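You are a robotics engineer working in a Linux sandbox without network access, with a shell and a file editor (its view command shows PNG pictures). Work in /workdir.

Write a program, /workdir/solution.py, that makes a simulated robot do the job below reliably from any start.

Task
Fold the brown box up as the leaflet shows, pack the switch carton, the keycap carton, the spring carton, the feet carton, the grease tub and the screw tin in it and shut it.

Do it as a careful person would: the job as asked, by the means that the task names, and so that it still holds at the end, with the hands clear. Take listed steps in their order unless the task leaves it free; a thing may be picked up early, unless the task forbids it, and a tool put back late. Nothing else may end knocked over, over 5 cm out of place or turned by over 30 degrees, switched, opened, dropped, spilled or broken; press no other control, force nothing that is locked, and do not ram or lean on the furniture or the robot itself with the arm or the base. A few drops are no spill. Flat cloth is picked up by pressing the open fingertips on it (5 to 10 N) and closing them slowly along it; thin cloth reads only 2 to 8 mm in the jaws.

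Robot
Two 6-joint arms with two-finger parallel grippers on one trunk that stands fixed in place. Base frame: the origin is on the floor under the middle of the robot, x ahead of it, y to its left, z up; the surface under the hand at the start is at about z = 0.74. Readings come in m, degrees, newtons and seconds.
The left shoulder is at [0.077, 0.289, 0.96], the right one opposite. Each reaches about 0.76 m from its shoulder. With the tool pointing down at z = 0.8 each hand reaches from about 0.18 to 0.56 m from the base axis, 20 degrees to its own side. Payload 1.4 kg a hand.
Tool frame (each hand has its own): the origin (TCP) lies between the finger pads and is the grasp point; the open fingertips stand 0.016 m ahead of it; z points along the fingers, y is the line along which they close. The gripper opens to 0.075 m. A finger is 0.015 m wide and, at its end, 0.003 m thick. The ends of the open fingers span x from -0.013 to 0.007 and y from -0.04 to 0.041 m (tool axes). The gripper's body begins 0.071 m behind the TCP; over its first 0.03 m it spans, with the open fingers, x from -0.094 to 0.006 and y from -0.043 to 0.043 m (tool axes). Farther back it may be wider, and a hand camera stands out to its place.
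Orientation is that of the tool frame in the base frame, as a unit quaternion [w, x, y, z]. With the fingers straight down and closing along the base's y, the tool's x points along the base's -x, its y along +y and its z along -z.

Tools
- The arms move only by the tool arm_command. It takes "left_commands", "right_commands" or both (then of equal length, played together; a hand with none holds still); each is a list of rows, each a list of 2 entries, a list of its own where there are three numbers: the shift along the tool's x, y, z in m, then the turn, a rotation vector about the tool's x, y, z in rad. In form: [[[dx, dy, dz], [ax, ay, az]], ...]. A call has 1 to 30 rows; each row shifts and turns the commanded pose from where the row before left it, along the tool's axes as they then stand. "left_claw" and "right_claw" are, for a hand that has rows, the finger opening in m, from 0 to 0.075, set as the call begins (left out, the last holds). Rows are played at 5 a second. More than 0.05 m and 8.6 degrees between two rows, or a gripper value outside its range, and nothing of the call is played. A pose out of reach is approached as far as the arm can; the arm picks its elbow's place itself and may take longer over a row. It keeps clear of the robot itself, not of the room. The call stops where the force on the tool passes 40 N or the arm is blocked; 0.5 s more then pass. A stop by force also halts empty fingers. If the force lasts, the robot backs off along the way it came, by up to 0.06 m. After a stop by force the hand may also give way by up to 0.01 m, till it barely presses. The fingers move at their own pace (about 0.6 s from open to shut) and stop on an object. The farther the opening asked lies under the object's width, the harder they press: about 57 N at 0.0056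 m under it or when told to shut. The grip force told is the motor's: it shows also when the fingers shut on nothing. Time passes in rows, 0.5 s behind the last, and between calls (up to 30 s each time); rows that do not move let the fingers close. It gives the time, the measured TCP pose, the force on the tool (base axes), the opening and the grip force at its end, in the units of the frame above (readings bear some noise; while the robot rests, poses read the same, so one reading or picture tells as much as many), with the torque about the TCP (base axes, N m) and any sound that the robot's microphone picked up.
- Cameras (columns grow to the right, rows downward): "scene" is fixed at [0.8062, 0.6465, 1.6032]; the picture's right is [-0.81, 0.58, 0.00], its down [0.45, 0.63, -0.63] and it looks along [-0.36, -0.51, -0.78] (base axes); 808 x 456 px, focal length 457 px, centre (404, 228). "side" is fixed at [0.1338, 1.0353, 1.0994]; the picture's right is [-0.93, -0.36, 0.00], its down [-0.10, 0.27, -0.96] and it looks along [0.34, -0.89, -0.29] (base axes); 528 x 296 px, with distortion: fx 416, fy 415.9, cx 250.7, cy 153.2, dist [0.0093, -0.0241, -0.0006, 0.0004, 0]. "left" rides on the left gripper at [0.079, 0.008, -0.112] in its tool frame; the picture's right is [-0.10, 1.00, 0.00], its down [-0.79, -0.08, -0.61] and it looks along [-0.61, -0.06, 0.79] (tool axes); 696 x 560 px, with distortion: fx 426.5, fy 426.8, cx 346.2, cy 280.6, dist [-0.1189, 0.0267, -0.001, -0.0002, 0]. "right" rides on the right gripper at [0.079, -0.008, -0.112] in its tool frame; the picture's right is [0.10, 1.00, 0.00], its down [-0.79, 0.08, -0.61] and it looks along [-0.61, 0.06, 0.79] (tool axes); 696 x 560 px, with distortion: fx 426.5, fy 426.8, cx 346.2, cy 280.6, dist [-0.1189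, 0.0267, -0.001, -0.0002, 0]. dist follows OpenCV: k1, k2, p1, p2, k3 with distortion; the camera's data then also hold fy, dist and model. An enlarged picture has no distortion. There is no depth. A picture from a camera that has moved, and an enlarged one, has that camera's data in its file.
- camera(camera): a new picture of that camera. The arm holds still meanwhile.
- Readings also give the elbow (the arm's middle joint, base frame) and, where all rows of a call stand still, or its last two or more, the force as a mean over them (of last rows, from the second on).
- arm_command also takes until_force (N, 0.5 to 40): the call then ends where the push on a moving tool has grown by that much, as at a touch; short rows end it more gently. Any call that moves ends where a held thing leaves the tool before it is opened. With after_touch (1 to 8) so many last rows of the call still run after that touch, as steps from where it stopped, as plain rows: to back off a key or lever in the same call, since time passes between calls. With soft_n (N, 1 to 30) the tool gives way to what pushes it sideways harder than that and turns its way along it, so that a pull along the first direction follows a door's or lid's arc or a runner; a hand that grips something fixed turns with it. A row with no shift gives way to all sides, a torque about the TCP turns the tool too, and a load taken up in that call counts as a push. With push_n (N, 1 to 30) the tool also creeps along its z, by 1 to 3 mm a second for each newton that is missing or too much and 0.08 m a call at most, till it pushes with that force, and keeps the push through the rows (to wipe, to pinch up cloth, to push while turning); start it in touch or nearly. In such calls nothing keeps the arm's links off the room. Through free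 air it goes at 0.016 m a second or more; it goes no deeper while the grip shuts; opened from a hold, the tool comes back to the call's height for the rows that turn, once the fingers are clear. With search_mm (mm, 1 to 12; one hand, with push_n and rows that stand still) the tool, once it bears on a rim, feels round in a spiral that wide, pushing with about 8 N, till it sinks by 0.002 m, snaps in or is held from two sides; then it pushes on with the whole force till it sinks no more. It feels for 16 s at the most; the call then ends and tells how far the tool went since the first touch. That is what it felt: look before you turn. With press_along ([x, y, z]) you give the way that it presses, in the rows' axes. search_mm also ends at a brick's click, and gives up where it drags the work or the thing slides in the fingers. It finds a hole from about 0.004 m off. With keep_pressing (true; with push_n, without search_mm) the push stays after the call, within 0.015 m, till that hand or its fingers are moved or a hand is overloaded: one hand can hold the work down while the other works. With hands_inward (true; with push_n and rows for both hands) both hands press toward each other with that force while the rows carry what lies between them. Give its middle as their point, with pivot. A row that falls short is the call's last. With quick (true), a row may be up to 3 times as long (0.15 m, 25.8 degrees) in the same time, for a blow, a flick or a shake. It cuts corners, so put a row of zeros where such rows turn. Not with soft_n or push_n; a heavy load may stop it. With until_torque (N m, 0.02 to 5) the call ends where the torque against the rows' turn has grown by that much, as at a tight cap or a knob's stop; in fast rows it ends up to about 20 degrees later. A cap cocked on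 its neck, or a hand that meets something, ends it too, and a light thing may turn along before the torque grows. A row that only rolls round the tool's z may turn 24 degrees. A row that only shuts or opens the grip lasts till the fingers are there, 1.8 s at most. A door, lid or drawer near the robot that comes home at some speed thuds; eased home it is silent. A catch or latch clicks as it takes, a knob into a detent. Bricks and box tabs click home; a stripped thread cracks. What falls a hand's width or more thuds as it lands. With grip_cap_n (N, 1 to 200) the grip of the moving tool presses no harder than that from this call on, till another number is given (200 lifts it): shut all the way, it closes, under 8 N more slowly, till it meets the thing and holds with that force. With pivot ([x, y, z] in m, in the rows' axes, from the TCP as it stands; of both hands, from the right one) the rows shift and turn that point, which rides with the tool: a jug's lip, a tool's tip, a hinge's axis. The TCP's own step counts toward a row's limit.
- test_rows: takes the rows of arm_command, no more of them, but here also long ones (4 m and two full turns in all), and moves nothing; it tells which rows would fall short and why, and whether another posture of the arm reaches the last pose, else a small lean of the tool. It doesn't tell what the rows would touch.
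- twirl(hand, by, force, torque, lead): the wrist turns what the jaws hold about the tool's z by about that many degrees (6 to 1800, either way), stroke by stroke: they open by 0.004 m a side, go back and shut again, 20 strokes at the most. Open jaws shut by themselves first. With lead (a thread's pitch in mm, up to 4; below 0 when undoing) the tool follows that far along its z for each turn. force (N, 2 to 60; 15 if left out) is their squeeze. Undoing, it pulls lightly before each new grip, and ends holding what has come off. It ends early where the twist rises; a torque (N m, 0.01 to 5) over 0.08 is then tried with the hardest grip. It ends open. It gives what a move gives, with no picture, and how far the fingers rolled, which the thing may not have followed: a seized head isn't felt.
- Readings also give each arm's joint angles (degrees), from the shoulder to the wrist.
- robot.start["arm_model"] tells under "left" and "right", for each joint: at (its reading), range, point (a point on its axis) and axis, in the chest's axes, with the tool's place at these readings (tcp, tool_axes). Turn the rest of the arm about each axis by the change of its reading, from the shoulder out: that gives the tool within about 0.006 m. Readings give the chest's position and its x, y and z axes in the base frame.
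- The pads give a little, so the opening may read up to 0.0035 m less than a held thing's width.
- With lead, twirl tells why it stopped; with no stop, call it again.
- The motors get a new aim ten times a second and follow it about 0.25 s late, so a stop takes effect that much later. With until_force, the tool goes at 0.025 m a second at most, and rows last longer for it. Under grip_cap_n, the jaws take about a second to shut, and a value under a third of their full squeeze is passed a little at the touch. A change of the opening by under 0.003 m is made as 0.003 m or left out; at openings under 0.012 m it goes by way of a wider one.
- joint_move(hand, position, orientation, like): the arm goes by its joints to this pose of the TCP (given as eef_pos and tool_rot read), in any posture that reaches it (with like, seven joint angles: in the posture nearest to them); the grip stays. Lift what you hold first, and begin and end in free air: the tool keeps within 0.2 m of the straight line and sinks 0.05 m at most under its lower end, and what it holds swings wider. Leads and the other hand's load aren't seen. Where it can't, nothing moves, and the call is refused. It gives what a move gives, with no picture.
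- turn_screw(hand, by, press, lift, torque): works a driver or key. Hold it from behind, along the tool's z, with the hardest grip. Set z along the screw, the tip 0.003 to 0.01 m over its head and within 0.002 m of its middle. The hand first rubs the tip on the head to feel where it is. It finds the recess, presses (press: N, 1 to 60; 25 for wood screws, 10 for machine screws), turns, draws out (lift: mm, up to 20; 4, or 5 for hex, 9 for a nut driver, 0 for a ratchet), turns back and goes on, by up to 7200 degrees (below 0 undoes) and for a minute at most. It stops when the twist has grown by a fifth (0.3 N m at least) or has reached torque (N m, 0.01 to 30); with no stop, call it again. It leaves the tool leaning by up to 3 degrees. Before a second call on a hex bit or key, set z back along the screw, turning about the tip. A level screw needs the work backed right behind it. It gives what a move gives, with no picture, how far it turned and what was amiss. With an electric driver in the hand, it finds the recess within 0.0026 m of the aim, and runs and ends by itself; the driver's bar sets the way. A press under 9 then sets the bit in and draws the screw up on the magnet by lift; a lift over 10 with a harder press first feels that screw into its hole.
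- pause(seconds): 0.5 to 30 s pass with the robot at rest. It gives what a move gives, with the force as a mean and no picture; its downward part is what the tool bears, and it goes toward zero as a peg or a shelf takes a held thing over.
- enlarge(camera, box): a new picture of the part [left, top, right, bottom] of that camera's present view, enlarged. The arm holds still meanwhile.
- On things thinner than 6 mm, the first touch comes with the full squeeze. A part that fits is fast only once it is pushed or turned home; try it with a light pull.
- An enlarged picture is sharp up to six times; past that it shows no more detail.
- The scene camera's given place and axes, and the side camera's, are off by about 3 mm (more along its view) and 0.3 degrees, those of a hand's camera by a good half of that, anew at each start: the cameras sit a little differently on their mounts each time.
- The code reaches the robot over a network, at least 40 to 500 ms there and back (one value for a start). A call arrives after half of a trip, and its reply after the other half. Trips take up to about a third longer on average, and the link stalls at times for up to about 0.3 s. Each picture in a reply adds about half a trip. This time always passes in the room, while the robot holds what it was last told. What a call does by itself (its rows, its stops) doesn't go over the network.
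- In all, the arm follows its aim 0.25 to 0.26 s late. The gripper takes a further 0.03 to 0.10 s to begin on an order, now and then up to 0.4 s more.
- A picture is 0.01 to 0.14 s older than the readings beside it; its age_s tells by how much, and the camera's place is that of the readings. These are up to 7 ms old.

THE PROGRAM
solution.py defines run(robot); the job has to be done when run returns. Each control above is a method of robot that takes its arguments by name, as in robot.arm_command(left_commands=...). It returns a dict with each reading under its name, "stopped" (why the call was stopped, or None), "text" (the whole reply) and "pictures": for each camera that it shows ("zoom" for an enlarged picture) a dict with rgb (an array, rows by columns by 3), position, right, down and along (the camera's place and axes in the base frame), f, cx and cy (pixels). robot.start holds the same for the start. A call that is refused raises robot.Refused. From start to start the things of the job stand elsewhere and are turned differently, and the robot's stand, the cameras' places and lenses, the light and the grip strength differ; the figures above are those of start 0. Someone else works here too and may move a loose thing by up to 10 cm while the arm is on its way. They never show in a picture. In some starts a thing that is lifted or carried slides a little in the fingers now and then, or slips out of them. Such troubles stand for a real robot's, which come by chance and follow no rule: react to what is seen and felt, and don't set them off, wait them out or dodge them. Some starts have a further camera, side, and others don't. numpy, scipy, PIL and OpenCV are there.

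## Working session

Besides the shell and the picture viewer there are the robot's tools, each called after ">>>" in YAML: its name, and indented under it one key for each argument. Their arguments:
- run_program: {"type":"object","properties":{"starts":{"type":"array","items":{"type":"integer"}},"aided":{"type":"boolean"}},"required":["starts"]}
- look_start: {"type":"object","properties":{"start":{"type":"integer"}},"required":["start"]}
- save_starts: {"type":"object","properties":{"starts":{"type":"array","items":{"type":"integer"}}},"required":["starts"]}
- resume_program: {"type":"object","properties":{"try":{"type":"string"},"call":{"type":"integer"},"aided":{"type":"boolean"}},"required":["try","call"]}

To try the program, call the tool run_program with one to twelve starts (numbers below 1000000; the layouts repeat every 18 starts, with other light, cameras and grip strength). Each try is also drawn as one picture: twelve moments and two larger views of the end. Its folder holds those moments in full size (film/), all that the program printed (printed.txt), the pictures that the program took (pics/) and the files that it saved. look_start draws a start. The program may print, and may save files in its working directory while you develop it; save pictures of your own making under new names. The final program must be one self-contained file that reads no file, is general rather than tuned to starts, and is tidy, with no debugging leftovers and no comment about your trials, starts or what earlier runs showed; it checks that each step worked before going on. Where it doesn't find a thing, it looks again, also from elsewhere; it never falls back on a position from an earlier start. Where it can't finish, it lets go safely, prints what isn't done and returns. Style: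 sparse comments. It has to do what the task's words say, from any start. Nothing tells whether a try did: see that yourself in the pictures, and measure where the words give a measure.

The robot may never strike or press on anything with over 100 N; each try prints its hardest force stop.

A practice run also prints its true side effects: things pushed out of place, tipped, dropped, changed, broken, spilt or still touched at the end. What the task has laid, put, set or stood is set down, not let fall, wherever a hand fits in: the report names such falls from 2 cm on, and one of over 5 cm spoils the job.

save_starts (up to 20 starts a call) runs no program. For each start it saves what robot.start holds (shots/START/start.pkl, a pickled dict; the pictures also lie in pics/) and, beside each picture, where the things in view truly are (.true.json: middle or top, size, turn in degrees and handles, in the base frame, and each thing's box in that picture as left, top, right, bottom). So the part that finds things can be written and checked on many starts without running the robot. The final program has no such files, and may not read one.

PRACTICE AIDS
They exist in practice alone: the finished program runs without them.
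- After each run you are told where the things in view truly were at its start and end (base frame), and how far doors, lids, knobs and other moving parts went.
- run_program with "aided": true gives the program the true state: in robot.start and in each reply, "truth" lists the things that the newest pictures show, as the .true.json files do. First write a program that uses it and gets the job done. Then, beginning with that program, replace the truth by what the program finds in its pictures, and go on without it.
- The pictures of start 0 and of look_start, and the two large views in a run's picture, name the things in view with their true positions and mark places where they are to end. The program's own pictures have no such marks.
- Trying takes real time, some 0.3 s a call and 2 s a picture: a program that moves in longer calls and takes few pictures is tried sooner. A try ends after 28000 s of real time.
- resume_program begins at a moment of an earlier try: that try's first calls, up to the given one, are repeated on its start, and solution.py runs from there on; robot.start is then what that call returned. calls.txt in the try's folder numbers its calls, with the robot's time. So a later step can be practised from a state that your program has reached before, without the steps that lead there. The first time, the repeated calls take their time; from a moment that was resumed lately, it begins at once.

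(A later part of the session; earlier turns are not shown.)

```bash
cd /workdir && cat act.py job.py
```

```text
# ---------------------------------------------------------------- the arms

STIFFNESS = np.array([80.0, 80, 80, 10, 10, 10])
OPEN = 0.075
TIP = np.array([0.0, 0.0, 0.0155])


def surface(solids, step=0.009):
    points = []
    for corners in solids:
        for a, b, c in corners[ConvexHull(corners).simplices]:
            n = math.ceil(max(map(np.linalg.norm, (a - b, b - c, c - a))) / step)
            points += [a + (i * (b - a) + j * (c - a)) / n for i in range(n + 1) for j in range(n + 1 - i)]
    points = np.array(points)
    return points[np.unique(np.round(points / step), axis=0, return_index=True)[1]]


CAMERA = block((-0.02, 0.105), (-0.02, 0.02), (-0.14, -0.105))
BODY = surface(hand_solids(0)[:2] + [CAMERA], 0.012)
FINGER = surface(hand_solids(0)[5:], 0.006)
BONE = 0.038


class Trouble(Exception):
    """A step did not work."""


class NoWay(Trouble):
    """No hand gets at something."""


def between(A, B, u):
    turn = Rot.from_rotvec(u * rotvec(A[:3, :3].T @ B[:3, :3])).as_matrix()
    return pose(A[:3, 3] + u * (B[:3, 3] - A[:3, 3]), A[:3, :3] @ turn)


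def line(A, B, step=0.03, degrees=7.0):
    """Poses from A (left out) to B, one a row."""
    angle = math.degrees(np.linalg.norm(rotvec(A[:3, :3].T @ B[:3, :3])))
    n = max(1, math.ceil(np.linalg.norm(B[:3, 3] - A[:3, 3]) / step), math.ceil(angle / degrees))
    return [between(A, B, (i + 1) / n) for i in range(n)]


def shifted(T, by):
    return pose(T[:3, 3] + by, T[:3, :3])


def spine(joints):
    return np.concatenate([np.linspace(a, b, n, endpoint=False) for a, b, n in zip(joints, joints[1:], (2, 10, 2, 10, 3, 2))] + [joints[-1:]])


class Arm:
    """One arm: what it reads, what it was told, and how its true pose differs from both."""

    def __init__(self, name, start):
        self.name = name
        self.chain = Chain(start["arm_model"][name], pose(start["chest position"], np.array(start["chest axes"]).T))
        self.zero = np.zeros(6)
        self.fix = np.eye(4)
        self.claw = OPEN
        self.adrift = False
        self.load = np.zeros((0, 3))
        self.update(start)
        self.mount = inv(self.chain.forward(self.q)) @ View(start["pictures"][name]).told
        self.restart()

    def update(self, reply):
        told = pose(reply[self.name + "_eef_pos"], from_quat(reply[self.name + "_tool_rot"]))
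        self.q = self.chain.solve(told, np.radians(reply[self.name + "_joint angles"])[[0, 1, 3, 4, 5, 6]])
        self.opening = reply[self.name + "_opening"]
        self.force = np.array(reply[self.name + "_contact_force"])

    def restart(self, q=None):
        self.want = (self.q if q is None else q).copy()
        self.lead = np.zeros(6)
        self.push, self.contact = np.zeros(3), TIP
        self.told = self.chain.forward(self.want)

    def true(self, q):
        return self.fix @ self.chain.forward(q + self.zero)

    @property
    def now(self):
        return self.true(self.q)

    @property
    def goal(self):
        return self.true(self.want)

    def joints(self, T):
        return self.chain.guess(inv(self.fix) @ T) - self.zero

    def room(self, q):
        """Degrees left to the nearest joint limit."""
        low, high = self.chain.limits.T
        return math.degrees(min((q - low).min(), (high - q).min(), (q[2] + self.zero[2] - 0.5) / 2))

    def plan(self, path):
        """The joints for each pose of a path, which may also hold joints."""
        out = []
        for T in path:
            if T.ndim == 1:
                out.append(T)
                continue
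            q = self.joints(T)
            if self.room(q) < 0.5:
                raise Trouble(f"the {self.name} hand can't reach {np.round(T[:3, 3], 3)}")
            out.append(self.chain.solve(inv(self.fix) @ T, q + self.zero) - self.zero)
        return out

    def lag(self):
        """How far each joint trails its aim; the shoulder's friction grows with the reach."""
        wrist = apply(self.chain.links(self.want)[3], self.chain.points[3])
        reach = np.linalg.norm((wrist - self.chain.points[0])[:2])
        return np.radians([0.22, np.interp(reach, [0.22, 0.48], [0.35, 1.05]), 0.5, 0.4, 0.38, 0.42])

    def aim(self):
        """The pose to command: the wanted joints, led by their lag and bent by the wanted push."""
        T, J = self.chain.jacobian(self.want + self.zero)
        torque = J.T @ np.r_[self.push, np.cross(T[:3, :3] @ self.contact, self.push)]
        return self.chain.forward(np.clip(self.want + self.lead + torque / STIFFNESS, *(self.chain.limits + [0.01, -0.01]).T))

    def give(self, way):
        """How far the touching point gives for each newton along a way."""
        T, J = self.chain.jacobian(self.want + self.zero)
        J = J[:3] + np.cross(J[3:].T, T[:3, :3] @ self.contact).T
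        return J / STIFFNESS @ J.T @ way

    def missing(self, way):
        """The push along a way that would make up for how far the touching point trails its goal."""
        return way @ (apply(self.goal, self.contact) - apply(self.now, self.contact)) / (way @ self.give(way))

    def bow(self):
        """How far the aim lies from the wanted pose."""
        return np.linalg.norm(self.aim()[:3, 3] - self.chain.forward(self.want)[:3, 3])

    def advance(self, q, push):
        lag = self.lag()
        self.lead = np.clip(self.lead + 2 * (q - self.want), -lag, lag)
        self.want, self.push = q, np.array(push, float)
        return self.aim()

    def bones(self, q):
        """The arm's middle line, from its foot to the wrist's motor."""
        chain, links = self.chain, self.chain.links(q + self.zero)
        points = (0, chain.points[0]), (1, chain.points[1]), (2, chain.points[2]), (2, chain.knee), (3, chain.points[3]), \
            (5, apply(chain.tool, chain.wrist)), (3, chain.motor)
        return apply(self.fix, [apply(links[j], point) for j, point in points])

    def solids(self, q):
        ball, joints = block(*[(-0.04, 0.04)] * 3), self.bones(q)
        return [apply(self.true(q), part) for part in hand_solids(self.opening, 0.006) + [CAMERA]] + [
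            np.r_[a + ball, b + ball] for a, b in zip(joints[:-1], joints[1:])]

    def cloud(self, q, opening):
        """Points on the fingers and their load, points on the rest of the hand, and points along the arm's bones."""
        T, joints = self.true(q), self.bones(q)
        fingers = np.r_[FINGER + EY * opening / 2, (FINGER + EY * opening / 2) * [1, -1, 1], self.load]
        return apply(T, fingers), apply(T, BODY), spine(joints)

    def hull(self, poses=None):
        """What the arm takes up now, or at all these poses."""
        postures = [self.q] if poses is None else map(self.joints, poses)
        fingers, body, bones = map(np.concatenate, zip(*[self.cloud(q, self.claw) for q in postures]))
        return [(cKDTree(np.r_[fingers[::4], body]), 0.0), (cKDTree(bones), BONE)]


class Rig:
    """Moves both arms by true poses and takes pictures."""

    def __init__(self, robot):
        self.robot = robot
        self.arms = {name: Arm(name, robot.start) for name in OTHER}
        self.left, self.right = self.arms["left"], self.arms["right"]
        self.fixed = {name: View(picture) for name, picture in robot.start["pictures"].items() if name not in OTHER}
        self.reply, self.clicks = None, 0

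    def call(self, control, **arguments):
        try:
            reply = getattr(self.robot, control)(**arguments)
        except self.robot.Refused as refusal:
            for arm in self.arms.values():
                arm.restart()
                arm.adrift = True
            raise Trouble(f"a call was refused: {refusal}") from refusal
        if "left_eef_pos" in reply:
            self.reply = reply
            self.clicks += sum(line.count("click") for line in reply["text"].splitlines() if line.startswith("heard"))
            for arm in self.arms.values():
                arm.update(reply)
        return reply

    def send(self, aims, claws, **options):
        """Plays commanded poses, a list for each moving arm."""
        rows = {arm: [] for arm in aims}
        for poses in zip(*aims.values()):
            n = max(len(line(arm.told, T, 0.048, 8.3)) for arm, T in zip(aims, poses))
            for arm, T in zip(aims, poses):
                for step in [between(arm.told, T, (i + 1) / n) for i in range(n)]:
                    d = inv(arm.told) @ step
                    rows[arm].append([d[:3, 3].tolist(), rotvec(d[:3, :3]).tolist()])
                    arm.told = step
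        for arm, claw in claws.items():
            arm.claw = claw
        for i in range(0, len(next(iter(rows.values()))), 30):
            arguments = {arm.name + "_commands": rows[arm][i:i + 30] for arm in rows}
            if i == 0:
                arguments.update({arm.name + "_claw": float(claw) for arm, claw in claws.items()})
            reply = self.call("arm_command", **arguments, **options)
            if reply["stopped"] or "out of reach" in reply["text"]:
                for arm in rows:
                    arm.restart()
                    arm.adrift = True
                raise Trouble(f"a move was stopped: {reply['stopped'] or 'out of reach'}")

    def play(self, paths, claws=None, pushes=None, **options):
        """Follows a list of true poses with each arm in paths, a pose a row.

        pushes gives an arm's force on the work: one to ramp to, or one for each row."""
        claws, pushes = claws or {}, pushes or {}
        plans = {arm: arm.plan(path) for arm, path in paths.items()}
        plans.update({arm: [arm.want] for arm in list(claws) + list(pushes) if arm not in plans})
        n = max(map(len, plans.values()))
        for arm, plan in plans.items():
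            push = np.array(pushes.get(arm, arm.push), float)
            push = list(np.linspace(arm.push, push, len(plan) + 1)[1:] if push.ndim == 1 else push)
            plans[arm] = list(zip(plan + plan[-1:] * (n - len(plan)), push + push[-1:] * (n - len(push))))
        aims = {arm: [] for arm in plans}
        for i in range(n):
            for arm, plan in plans.items():
                aims[arm].append(arm.advance(*plan[i]))
            # A long call whose aim lies far beyond the touch would count as a blocked arm.
            if i == n - 1 or any(len(aims[arm]) > 1 and arm.bow() > 0.048 for arm in plans):
                self.send(aims, claws, **options)
                aims, claws = {arm: [] for arm in plans}, {}

    def move(self, arm, *goals, step=0.03, degrees=7.0, claw=None, push=None, **options):
        path = [arm.goal]
        for T in goals:
            path += line(path[-1], T, step, degrees)
        self.play({arm: path[1:]}, {} if claw is None else {arm: claw}, {} if push is None else {arm: push}, **options)

    def press(self, arm, push, rows=2):
        self.play({arm: [arm.goal] * rows}, pushes={arm: push})

    def track(self, arm, T, ways, claw=None, share=0.0):
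        """One step against the card's spring; along each of ways (direction, least, most) the push grows by what was missing.

        The other hand pushes back with a share of that."""
        push = sum(way * np.clip(way @ arm.push + 0.6 * arm.missing(way), least, most) for way, least, most in ways)
        other, pushes = self.arms[OTHER[arm.name]], {arm: push}
        if share:
            pushes[other] = np.r_[-share * push[:2], other.push[2]]
        self.play({arm: [T]}, {} if claw is None else {arm: claw}, pushes)

    def grip(self, arm, claw, rows=3, **options):
        self.send({arm: [arm.told] * rows}, {arm: claw}, **options)

    def settle(self, arm, within=0.0008, tries=4):
        """In free air: works off what the joints' friction has left."""
        for _ in range(tries):
            if np.linalg.norm(apply(arm.now, arm.contact) - apply(arm.goal, arm.contact)) < within:
                break
            miss = arm.want - arm.q
            way = np.sign(miss) * (np.abs(miss) > 0.001)
            held = (arm.lead + miss) * way
            arm.lead = np.where(way == 0, arm.lead, way * np.maximum(held, 0.6 * arm.lag()))
            self.send({arm: [arm.aim()] * 2}, {})

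    def swing(self, arm, T):
        """By the joints, through free air; also tells the arm its aim afresh."""
        q = arm.plan([T])[0]
        aim = arm.chain.forward(q)
        self.call("joint_move", hand=arm.name, position=aim[:3, 3].tolist(), orientation=to_quat(aim[:3, :3]),
                  like=np.degrees(np.insert(q, 2, 0)).tolist())
        arm.restart(q)
        arm.adrift = False

    def picture(self, name, around=None, size=None):
        """A new view; of a fixed camera enlarged to size (m) round a point, if given."""
        if name in self.arms:
            arm = self.arms[name]
            view = View(self.call("camera", camera=name)["pictures"][name], arm.now @ arm.mount)
            view.q = arm.q
            view.hide([apply(arm.now, part) for part in hand_solids(arm.opening, 0.002)])
            other = self.arms[OTHER[name]]
            view.hide(other.solids(other.q))
            return view
        whole = self.fixed[name]
        if around is None:
            view = View(self.call("camera", camera=name)["pictures"][name], whole.T)
        else:
            half = 0.5 * size * whole.f[0] / np.linalg.norm(around - whole.T[:3, 3]) * whole.size / whole.size[1]
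            half = np.minimum(half, whole.size / 2 - 1)
            middle = np.clip(whole.pixels(around), half, whole.size - half)
            reply = self.call("enlarge", camera=name, box=[int(v) for v in np.r_[middle - half, middle + half]])
            view = View(reply["pictures"]["zoom"])
            view.T = whole.T @ inv(whole.told) @ view.told
        for arm in self.arms.values():
            view.hide(arm.solids(arm.q))
        return view


# ---------------------------------------------------------------- moving about

FAR = 0.64
PLATFORM = np.array([0.163, 0.0, 0.865])
KEEP, SAG, CREEP = 0.6, 2.0, 5.5
LEVERS = np.array([0.5, 0.5, 0.4, 0.25, 0.25, 0.22])


def leaning(degrees, toward, y):
    """Tool axes: fingers down but leaning so that they point toward a compass angle; y is the closing line's angle."""
    heading = rot(EZ, toward) @ EX
    return rot(np.cross(heading, EZ), degrees) @ frame(-EZ, rot(EZ, y) @ EX)


def at(point, R, tip=TIP):
    """The tool pose that puts its point tip at a point given in mm."""
    return pose(np.asarray(point, float) / 1000 - R @ tip, R)


def crease(box, name):
    """A crease's frame: x across the flat panel, y along the crease from its middle, z out of the parent's inner face."""
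    parent, point, axis, outline = PANELS[name]
    middle = point + axis * ((outline - point) @ axis).mean()
    return box.panels()[parent] @ pose(middle, np.column_stack([np.cross(EZ, axis), -axis, EZ]))


def width(name):
    _, point, axis, outline = PANELS[name]
    return 1000 * ((outline - point) @ np.cross(EZ, axis)).max()


def polar(r, degrees, along=0.0):
    return np.array([r * math.cos(math.radians(degrees)), along, r * math.sin(math.radians(degrees))])
< truncated lines 339-384 >
...5, y=0.2)
        self.stock = 0.04
        self.loose, self.packed = {}, {}
        self.weight = None
        self.locked = set()
        self.chance = np.random.default_rng(0)

    def other(self, arm):
        return self.rig.arms[OTHER[arm.name]]

    def gap(self, arm, q, opening, box=None, touched=(), other=None):
        """The least room round an arm, in m; the fingers may meet what touched names."""
        box = box or self.box
        fingers, body, bones = arm.cloud(q, opening)
        hand = np.r_[fingers, body]
        other = self.other(arm).hull() if other is None else other
        gaps = [body[:, 2].min() - TABLE, fingers[:, 2].min() - TABLE + (0.014 if "table" in touched else 0),
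                bones[:, 2].min() - BONE - TABLE, (hand - PLATFORM)[:, [0, 2]].max(1).min(),
                np.maximum(FAR + 0.45 * (hand[:, 2] - TABLE) - hand[:, 0], -0.08 - hand[:, 1]).min(),
                np.maximum(hand[:, 1] + 0.02, hand[:, 2] - TABLE - self.stock).min() if "board" not in touched else 1.0,
                card_gap(box, body, NAMES), card_gap(box, bones, NAMES) - BONE,
                card_gap(box, fingers, [name for name in NAMES if name not in touched]),
                cKDTree(bones[:12]).query(body)[0].min() - BONE - 0.008]
        for tree, radius in other:
            gaps += [tree.query(hand[::4])[0].min() - radius - 0.016, tree.query(bones)[0].min() - radius - BONE - 0.02]
        gaps += [thing.gap(points) for things, points in ((self.loose, hand), (self.packed, apply(inv(box.frame), hand)))
                 for name, thing in things.items() if name not in touched]
        self.why = int(np.argmin(gaps))
        return min(gaps)

    def choose(self, options, touched, what, avoid=None):
        """The best of options (cost, arm, way, [(pose, opening, box), ...]) that is within reach and clear.

        avoid stands in for the other arm's present hull."""
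        ranked = []
        for cost, arm, way, keys in options:
            room = 15.0
            for T, _, _ in keys:
                room = min(room, arm.room(arm.joints(T)))
                if room < 3:
                    break
            else:
                ranked.append((cost - 0.5 * room, len(ranked), arm, way, keys))
        best = (np.inf, None, None)
        hulls = {arm: self.other(arm).hull() if avoid is None else avoid for arm in (self.left, self.right)}
        for cost, _, arm, way, keys in sorted(ranked):
            if cost >= best[0]:
                break
            gap = 0.012
            for T, opening, box in keys:
                gap = min(gap, self.gap(arm, arm.joints(T), opening, box, touched, hulls[arm]))
                if gap < 0.003:
                    break
            else:
                best = min(best, (cost + 1500 * (0.012 - gap), arm, way), key=lambda b: b[0])
        if best[1] is None:
            raise NoWay(f"no hand gets at {what}")
        log('choose', what, best[1].name, str(best[2])[:40], round(best[0], 1), 'of', len(ranked))
        return best[1:]

    def route(self, arm, goal, opening):
        """Postures that lead to a goal, keeping more room the farther they are from both ends."""
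        other = self.other(arm).hull()
        ends = [(q, self.gap(arm, q, opening, other=other)) for q in (arm.want, goal)]
        room = min(3, arm.room(arm.want), arm.room(goal)) - 0.1

        def clear(q):
            needed = min([0.025] + [gap - 0.002 + 0.12 * sweep(q - end) for end, gap in ends])
            return arm.room(q) > room and self.gap(arm, q, opening, other=other) >= needed

        def grow(tree, q):
            way = min(tree, key=lambda way: np.linalg.norm((way[-1] - q) * LEVERS))
            steps = list(itertools.takewhile(clear, stride(way[-1], q, 0.016)))
            tree += [way + [step] for step in steps[::-3]]
            return way + steps[-1:]

        trees, home = [[[arm.want]], [[goal]]], arm.joints(self.home(arm))
        for n in range(500):
            via = self.chance.dirichlet([0.5] * 3) @ [arm.want, goal, home] + self.chance.normal(size=6) * 0.12 / LEVERS ** 0.7
            ways = [grow(trees[n % 2], via if n else goal)]
            ways.append(grow(trees[1 - n % 2], ways[0][-1]))
            if np.allclose(ways[0][-1], ways[1][-1]):
                corners = ways[n % 2] + ways[1 - n % 2][-2::-1]
                break
        else:
            raise Trouble(f"the {arm.name} hand has no free way")
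        path = [corners.pop(0)]
        while corners:
            last = next(i for i in range(len(corners))[::-1] if i == 0 or all(map(clear, stride(path[-1], corners[i], 0.016))))
            path += stride(path[-1], corners[last], 0.028) + [corners[last]]
            del corners[:last + 1]
        return path[1:]

    def travel(self, arm, T, claw=None):
        """Through free air to a pose."""
        if arm.adrift:
            self.rig.swing(arm, arm.now)
        path = self.route(arm, arm.plan([T])[0], max(arm.claw, claw or 0))
        self.rig.play({arm: path}, {} if claw is None else {arm: claw})

    def approach(self, arm, aim, **spreads):
        """Travels to the pose and opening that aim() gives, and looks at the box from there."""
        before = self.box
        self.travel(arm, *aim())
        self.look(arm, **spreads)
        if apart(before, self.box) > 0.02:
            raise Trouble("the box has moved")

    def withdraw(self, arm, by=0.045):
        """Draws the hand back along its fingers, as far as the arm can."""
        path = line(arm.goal, arm.goal @ pose(-by * EZ), 0.012)
        path = list(itertools.takewhile(lambda T: arm.room(arm.joints(T)) > 1, path))
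        if path:
            self.rig.play({arm: path})

    def home(self, arm):
        return pose([0.27, 0.42, 0.96] if arm is self.left else [0.30, -0.22, 0.95], leaning(0, 0, 90))

    def pause(self, seconds):
        self.rig.call("pause", seconds=seconds)

    # ------------------------------------------------------------ looking

    def find_blank(self):
        for _ in range(3):
            scene = self.rig.picture("scene")
            self.box, report = fit([scene], seek_box(scene, Box(x=0.45, y=0.2)), dict(x=0.01, y=0.01, yaw=2), [None], (4, 3, 2, 2))
            log('blank', share(report), tally(report), [round(self.box[k], 3) for k in PLACE[:3]])
            if share(report) > 0.45:
                return
            self.rest(self.left)
            self.rest(self.right)
        raise Trouble("the blank isn't seen")

    def survey(self):
        """Finds the blank, and by it how far the arms and cameras truly are from where they read."""
        rig = self.rig
        for arm in (self.right, self.left):
            rig.swing(arm, self.home(arm))
        self.find_blank()
        centre = pose([self.box["x"], self.box["y"], TABLE])
        stations = {
            self.left: [((-30, 130, 130), 0, 0, 0), ((-60, -10, 70), 0, 0, 10), ((-90, -20, 70), 35, 200, 20),
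                        ((-50, -60, 130), 10, 0, 90), ((-20, 30, 90), 35, -80, 45), ((-30, 30, 80), 45, 0, 90),
                        ((-40, 40, 110), 10, 0, 160), ((-30, 90, 90), 0, 0, 90)],
            self.right: [((-80, -200, 130), 0, 0, 140), ((-50, -150, 120), 10, 60, 130), ((-30, -90, 80), 20, 60, 180),
                         ((-20, -30, 100), 40, 60, 150), ((-40, -60, 80), 35, 60, 70), ((-60, -120, 110), 30, 60, 220)]}
        views = {}
        for arm, places in stations.items():
            views[arm] = []
            for point, *angles in places:
                T = centre @ at(point, leaning(*angles))
                if arm.room(arm.joints(T)) > 3 and self.gap(arm, arm.joints(T), OPEN) > 0.035:
                    self.travel(arm, T, OPEN)
                    views[arm].append(rig.picture(arm.name))
            self.travel(arm, self.home(arm))
            arm.mount = fit_mount(views[arm], arm.mount, arm.opening)
            for view in list(views[arm]):
                view.T = arm.true(view.q) @ arm.mount
                seek_camera(view, self.box)
                report = fit([view], self.box, {}, [(0.015, 3, view.T[:3, 3] + 0.15 * view.T[:3, 2])], (12, 8, 5, 3, 2, 2))[1]
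                log(arm.name, 'view', round(share(report), 2), report[0, 1].sum())
                if share(report) < 0.6 or report[0, 1].sum() < 40:
                    views[arm].remove(view)
        before = self.box
        self.find_blank()
        if apart(before, self.box) > 0.006:
            raise Trouble("the blank has moved")
        if min(map(len, views.values())) < 2:
            raise Trouble("the hands' cameras don't show the blank")
        self.calibrate(views)

    def calibrate(self, views):
        """Finds the joints' zero errors and the blank's place that together explain the hand cameras' views."""
        box, B = self.box, self.box.frame
        spread = np.radians([1, 1.5, 2, 3, 2, 3])
        points = apply(inv(B), edge_points(box)[0] + EZ * CARD / 2)
        seen = {view: seen_edges(view, box, view.T) for arm in views for view in views[arm]}

        def placed(x):
            return box.but(x=box["x"] + 0.005 * x[0], y=box["y"] + 0.005 * x[1], yaw=box["yaw"] + 0.4 * x[2])

        def misses(x):
            out, moved = [x], apply(placed(x).frame, points)
            for arm, zero in zip(views, x[3:].reshape(2, 6) * spread):
                for view in views[arm]:
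                    index, _, uv, normal = seen[view]
                    miss = ((view.pixels(moved[index], arm.chain.forward(view.q + zero) @ arm.mount) - uv) * normal).sum(1)
                    out.append(miss * 1.5 / math.sqrt(len(miss)) * (1 + np.mean(miss ** 2) / 16) ** -0.3)
            return np.concatenate(out)

        result = least_squares(misses, np.zeros(15))
        log('calibration', result.x, 'px', np.array([np.linalg.norm(m) / 1.5 for m in np.split(result.fun[15:], np.cumsum([len(s[0]) for s in seen.values()])[:-1])]))
        self.box = placed(result.x)
        for arm, zero in zip(views, result.x[3:].reshape(2, 6) * spread):
            arm.zero = zero
        view = self.overview()
        view.T = self.box.frame @ inv(B) @ view.T
        report = fit([view], self.box, {}, [(0.004, 0.3, self.box.frame[:3, 3])])[1]
        self.rig.fixed["scene"].T = view.T @ inv(view.told) @ self.rig.fixed["scene"].told
        log('scene', share(report))

    def overview(self):
        corners = np.concatenate([apply(T, PANELS[name][3]) for name, T in self.box.panels().items()])
        middle = (corners.min(0) + corners.max(0)) / 2
        return self.rig.picture("scene", middle, 1.7 * np.linalg.norm(corners - middle, axis=1).max())

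    def look(self, arm=None, **spreads):
        """Finds the box and its creases anew, given how unsure they are; corrects the arm's idea of its pose, too."""
        free = {name: 2 for name in NAMES[1:] if self.box[name] and name not in self.locked}
        free.update(dict(x=0.006, y=0.006, yaw=2.0), **spreads)
        place = {key: free[key] for key in PLACE if key in free}
        sure = [name for name in NAMES if all(free.get(crease, 0) < 8 for crease in lineage(name))]
        views, loose = [self.overview()], [None]
        box, report = fit(views, self.box, place, loose, (20, 12, 8, 5, 3, 2), sure)
        if share(report, sure) < 0.55:
            other, found = fit(views, seek_box(views[0], self.box, 0.11, 30), place, loose, (8, 5, 3, 2), sure)
            if share(found, sure) > 0.55 and tally(found, sure)[0] > max(40, 1.2 * tally(report, sure)[0]):
                box = other
            elif share(report, sure) < 0.4:
                box = self.box
        if arm:
            arm.fix = np.eye(4)
            views.append(self.rig.picture(arm.name))
            loose.append((0.002, 0.5, arm.now[:3, 3]))
        starts = [view.T for view in views]
        self.box, report = fit_folds(views, box, free, loose)
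        astray = {name: 10 for name in NAMES if free.get(name, 8) < 8
                  and tally(report, offspring(name))[1] > 12 and share(report, offspring(name)) < 0.35}
        if astray:
            log('astray', astray)
            for view, T in zip(views, starts):
                view.T = T
            self.box, report = fit_folds(views, box, dict(free, **astray), loose)
        if arm:
            arm.fix = views[1].T @ inv(starts[1])
        check(self, views, report, spreads, arm)
        if tally(report)[1] > 30 and share(report) < 0.35:
            self.box = box
            raise Trouble("the box doesn't look as expected")
        return report

    def weigh(self, arm, spots, force, avoid=None):
        """Holds the box down by pressing shut fingers on it at one of the spots (panel, x, y in mm), clear of avoid."""
        def tool(way, lift=0.0):
            (_, x, y), *angles = way
            return self.box.frame @ at((x, y, 1.5 + lift), leaning(*angles))

        touched = [spot[0] for spot in spots] + ["table"]
        if self.weight is arm:
            if self.gap(arm, arm.q, 0, touched=touched, other=avoid) > 0.005:
                return
            self.unweigh()
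        away = apply(self.box.frame, np.r_[spots[0][1:], 0] / 1000) - arm.chain.points[0]
        heading = round(math.degrees(math.atan2(away[1], away[0])) - self.box["yaw"])
        ways = itertools.product(spots, (0, 15, 25, 35, 45), heading + np.array([0, -30, 30, -60, 60]), heading + np.arange(-180, 180, 45))
        options = [(2 * spots.index(way[0]) + 0.1 * abs(way[1] - 25), arm, way, [(tool(way, lift), 0, self.box) for lift in (0, 40)])
                   for way in ways]
        way = self.choose(options, touched, "a place to hold the box down", avoid)[1]
        arm.contact = TIP
        self.travel(arm, tool(way, 40), 0.0)
        self.rig.move(arm, tool(way, 8), tool(way), step=0.008)
        self.rig.press(arm, -min(force, 0.036 / np.linalg.norm(arm.give(EZ))) * EZ, 4)
        self.weight = arm

    def unweigh(self):
        arm, self.weight = self.weight, None
        if arm:
            self.rig.press(arm, 0 * EZ, 4)
            self.rig.move(arm, shifted(arm.goal, 0.04 * EZ), step=0.015)

    def rest(self, arm):
        """Takes an arm out of the way, to where it hides least of the box from the scene camera."""
        if self.weight is arm:
            self.unweigh()
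        scene, s = self.rig.fixed["scene"], 1 if arm is self.left else -1
        uv = scene.pixels(edge_points(self.box)[0])

        def cost(option):
            scene.hidden[:] = 0
            scene.hide(arm.solids(arm.joints(option[1])))
            return option[0] - scene.shows(uv).mean()

        places = [(0.0, self.home(arm)), (0.02, pose([0.06, s * 0.53, 0.96], leaning(0, 0, 90 + 90 * s))),
                  (0.2, pose([0.22, s * 0.16, 0.99], leaning(0, 0, 90 - 40 * s)))]
        places = [place for place in places if self.gap(arm, arm.joints(place[1]), arm.claw) > 0.03] or places
        self.travel(arm, min(places, key=cost)[1])
```

```bash
cd /workdir && sed -n 283,348p fold.py
```

```text
                arm, plan = self.pinch(wall_grasps(name), plans, (5, 15, 25, 32) if rest < 70 else (0,), [self.left])
            except NoWay:
                if rest > 60:
                    self.bring("near side" if name == "near" else "ears")
                elif name == "near":
                    self.drag()
                    self.hook()
                else:
                    self.lever()
                continue
            self.steer([arm], self.box.but({name: 90}), {arm: -4 * EZ})
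            self.carry(arm, "near side" if name == "near" else "ears")
            self.box[name] = 90
            self.overbend(arm, name, plan[-1][name])
            self.release(arm)
            # The flat front and back have pushed the ears outward.
            ears = offspring(name)[1:]
            self.box.update({ear: -10 for ear in ears})
            self.look(arm, **{crease: 5 for crease in [name] + ears})
        raise Trouble(f"the {name} side won't stay up")

    def sides(self):
        self.side("near")
        save(self, 'near')
        self.side("far")

    def bend(self, name, grasps, least, angles, aheads=(0,), yields=(), **more):
        """Bends a standing panel far over, so that it springs back to least degrees or more."""
        for _ in range(4):
            rest = self.box[name]
            if rest >= least:
                break
            plans = [(angles[0] - to, [self.box.but(yields if a > 125 else (), **{name: a}) for a in np.linspace(max(rest, aheads[-1]), to, 5)])
                     for to in angles]
            arm, plan = self.pinch(grasps, plans, aheads, [self.left], **more)
            self.overbend(arm, name, plan[-1][name])
            self.release(arm)
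            self.look(arm, **{name: 8})
        if self.box[name] < least - 4:
            raise Trouble(f"the {name} won't stay folded")
        self.locked.add(name)

    def ears(self):
        for side, across in (("near", 1), ("far", -1)):
            names = [name for name in offspring(side)[1:] if name not in self.locked]
            if names and self.weight is None:
                self.bring("ears")
            for name in names:
                if self.weight is None or name == names[0]:
                    self.rest(self.left)
                up = np.sign(crease(self.box, name)[2, 1])
                grasps = [(0.2 * abs(lean), Grasp(name, r, 8 * up, -up * (90 + lean), flip))
                          for r in (38, 33) for lean in (0, 10, -10, -20, -30) for flip in (1, -1)]
                self.bend(name, grasps, 83, (152, 148, 144), spots=[("inner", across * x, -172) for x in (75, 40, 0)])
        self.rest(self.left)
        self.rest(self.right)

    def front(self):
        """The left hand tips the box so that the right can take the flat front by its faces and raise it."""
        rig, left, right = self.rig, self.left, self.right
        if self.box["front"] > 30:
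            return
        self.hold(left, "front", 0)
        flat = self.box
        self.steer([left], tipped(flat, 14), {left: 1.0 * EZ}, degrees=2)
        self.look(roll=3, pitch=2, z=0.004, front=2, back=3)
```

```bash
cd /workdir && sed -n 34,86p job.py; cat dry.py d.py t28.py h1.py all.py mk.sh
```

```text
def polar(r, degrees, along=0.0):
    return np.array([r * math.cos(math.radians(degrees)), along, r * math.sin(math.radians(degrees))])


def astride(degrees, lean, flip):
    """Tool axes in a crease's frame, with the fingers flat along a panel folded that far."""
    z, x = -polar(1, degrees), flip * EY
    return np.column_stack([x, np.cross(z, x), z]) @ turn_about(0 * EY, EY, math.radians(lean))[:3, :3]


def corner(lean, y=0.0):
    """The point of the fingertip that leads when the hand leans."""
    return TIP + [-0.005 * np.clip(lean / 10, -1, 1), y / 1000, 0]


def settled(rest, held, seconds):
    """Where a crease springs back to after being held folded."""
    return max(rest, rest + (KEEP * held - SAG - rest) * (1 - math.exp(-seconds / CREEP)))


def sweep(turn):
    """About how far the hand goes when the joints turn that much."""
    return np.abs(turn * LEVERS).max()


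def stride(a, b, step):
    return list(np.linspace(a, b, math.ceil(sweep(b - a) / step + 1e-9) + 1)[1:])


def card_gap(box, points, names):
    least, frames = 1.0, box.panels()
    for name in names:
        outline = PANELS[name][3]
        p = apply(inv(frames[name]), points)
        edge = np.roll(outline, -1, 0) - outline
        normal = np.c_[edge[:, 1], -edge[:, 0]] / np.linalg.norm(edge, axis=1)[:, None]
        beside = (p[:, :2] @ normal.T - (outline[:, :2] * normal).sum(1)).max(1)
        least = min(least, np.hypot(np.maximum(beside, 0), p[:, 2]).min() - CARD / 2)
    return least


class Worker:
    """Knows where the box is and keeps the arms clear of it, of the room and of each other."""

    def __init__(self, robot):
        self.rig = Rig(robot)
        self.left, self.right = self.rig.left, self.rig.right
        self.box = Box(x=0.45, y=0.2)
        self.stock = 0.04
        self.loose, self.packed = {}, {}
        self.weight = None
        self.locked = set()
        self.chance = np.random.default_rng(0)
import pickle,time,sys
exec(''.join(open(f'/workdir/{n}.py').read() for n in ('kin','see','things','act','job','fold','pack','devvis')))
QUIET=False
def log(*a):
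    if not QUIET: print(*[str(x).replace('np.float64','').replace('np.int64','')[:70] for x in a])
def snap(*a,**k): pass
state=tilt=check=save=keep=snap
def _send(self,aims,claws,**o):
    for a,c in claws.items(): a.claw=c; a.opening=max(c,0.002)
    for a in aims: a.q=a.want.copy(); a.told=aims[a][-1]
Rig.send=_send
def _swing(self,arm,T): arm.q=arm.plan([T])[0]; arm.restart(); arm.adrift=False
Rig.swing=_swing
Rig.call=lambda self,*a,**k: None
Job.look=lambda self,*a,**k: None
Job.grips=lambda self,arm: True
_s=pickle.load(open('/workdir/shots/4/start.pkl','rb'))
def fresh(box,seed=None):
    class R: start=_s
    job=Job(R); job.box=box
    for a in (job.left,job.right):
        if seed is not None: a.zero=np.radians(np.random.default_rng(seed+(a is job.left)*999).normal(size=6)*[0.5,0.8,1,1.5,1,1.5])
        job.rig.swing(a,job.home(a))
    return job
EARS={n:89 for n in NAMES if n.endswith(' ear')}
def load(run,name):
    d=pickle.load(open(f'/workdir/runs/{run}/ck_{name}.pkl','rb'))
    class Fake: start=d['start']
    job=Job(Fake)
    for n,a in job.rig.arms.items(): a.__dict__.update(d['arms'][n])
    for k,(kind,v) in d['job'].items(): setattr(job,k,Box(v) if kind=='Box' else job.rig.arms[v] if kind=='Arm' else Grasp(*v) if kind=='Grasp' else {n:Thing(*t) for n,t in v.items()} if kind=='Things' else {job.rig.arms[n]: Grasp(*t) for n, t in v.items()} if kind == 'Holds' else v)
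    return job
WHY=['body/table','fingers/table','bones/table','platform','far','stock','card/body','card/bones','card/fingers','self','oh/hand','oh/bones','ob/hand','ob/bones']+['thing']*6
_choose=Worker.choose
def _verbose(self,options,touched,what,avoid=None):
    try: return _choose(self,options,touched,what,avoid)
    except Trouble:
        if QUIET or not what or 'hold the box' in what: raise
        rows=[]
        for cost,arm,way,keys in options:
            rooms=[arm.room(arm.joints(T)) for T,_,_ in keys]
            rows.append((-min(rooms),len(rows),arm,way,keys,rooms))
        for _,_,arm,way,keys,rooms in sorted(rows)[:8]:
            g=[]
            for T,o,b in keys:
                v=self.gap(arm,arm.joints(T),o,b,touched,avoid); g.append(f'{1000*v:.0f}'+(':'+WHY[self.why] if v<0.006 else ''))
            print('   ',arm.name,str(way)[:50].replace('np.float64',''),np.round(rooms).astype(int),' '.join(g))
        raise
Worker.choose=_verbose
Rig.clicks=2
def _lock(self,grasp,_l=Job.lock):
    _l(self,grasp); self.rig.clicks=2
Job.lock=_lock

_route=Worker.route
def _timed(self,arm,goal,opening):
    t=time.time(); p=_route(self,arm,goal,opening)
    if not QUIET: print('      route',arm.name,len(p),'rows, direct',len(stride(arm.want,goal,0.028)),round(time.time()-t,1),'s')
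    return p
Worker.route=_timed

def put_things(job,n):
    T=json.load(open(f'/workdir/shots/{n}/pics/000_scene.true.json')); T=T if isinstance(T,list) else T['things']
    for t in T:
        if t['name'] in SIZES: job.loose[t['name']]=Thing(t['name'],pose(t['centre'],rot(EZ,t['yaw'])))
import json
def _spot(self,name,near):
    if name not in self.loose: self.note(self._placed)
    return True
Job.spot=_spot
_berth=Job.berth
Job.first, Job.last, STRICT = 0, 99, True
Job.check_holds=lambda self: None
def _b(self,thing,turn,lean):
    own=_berth(self,thing,turn,lean); self._placed=own.at(self.box.frame@own.T); self._w=thing.width(turn); return own
Job.berth=_b
_grip=Rig.grip
def _g(self,arm,claw,rows=3,**o):
    _grip(self,arm,claw,rows,**o)
    if o.get('grip_cap_n')==20: arm.opening=JOB._w
Rig.grip=_g
_init=Worker.__init__
def _i(self,r):
    global JOB; JOB=self; _init(self,r)
Worker.__init__=_i
SHOTS=[]; Rig.picture=lambda *a: type('V',(),dict(rgb=0))
from dry import *
exec(open(sys.argv[1]).read())
job=load(sys.argv[2],sys.argv[3])
try: experiment(job)
except Trouble as e: print('TROUBLE',e)
import dry
from dry import *
dry.QUIET=len(sys.argv)>3
def truth(n):
    T=json.load(open(f'/workdir/shots/{n}/pics/000_scene.true.json')); T=T if isinstance(T,list) else T['things']
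    b=[t for t in T if t['name']=='brown box'][0]
    return Box(x=b['centre'][0],y=b['centre'][1],yaw=b['yaw'])
_back=Job.back
def back(self):
    _back(self); self.box.update(back=36,lid=32)
Job.back=back
_tuck=Job.tuck
def tuck(self):
    _tuck(self); self.box.update(back=27,lid=26)
Job.tuck=tuck
last=int(sys.argv[1])
for n in map(int,sys.argv[2:]):
    t=time.time()
    job=fresh(truth(n%18),n); job.first=1; job.last=last
    job.stocktake=lambda: None if job.loose or job.packed else put_things(job,4)
    try: job.work(); print(n,'ok',round(time.time()-t))
    except Trouble as e: print(n,'TROUBLE',e)
def experiment(job):
    job.sides()
    snap(job,'end'); job.first=2; save(job,'1')
def experiment(job):
    job.work()
    snap(job,'end',size=0.4)
#!/bin/bash
# usage: mk.sh exp.py [run checkpoint]
cd /workdir
if [ -n "$2" ]; then R="('$2','$3')"; grep -h "CHECKPOINT $3 " runs/$2/log.txt; else R=None; fi
(cat kin.py see.py things.py act.py job.py fold.py pack.py devvis.py dev.py; echo "RESUME=$R"; cat $1) > solution.py
python3 -m py_compile solution.py
```

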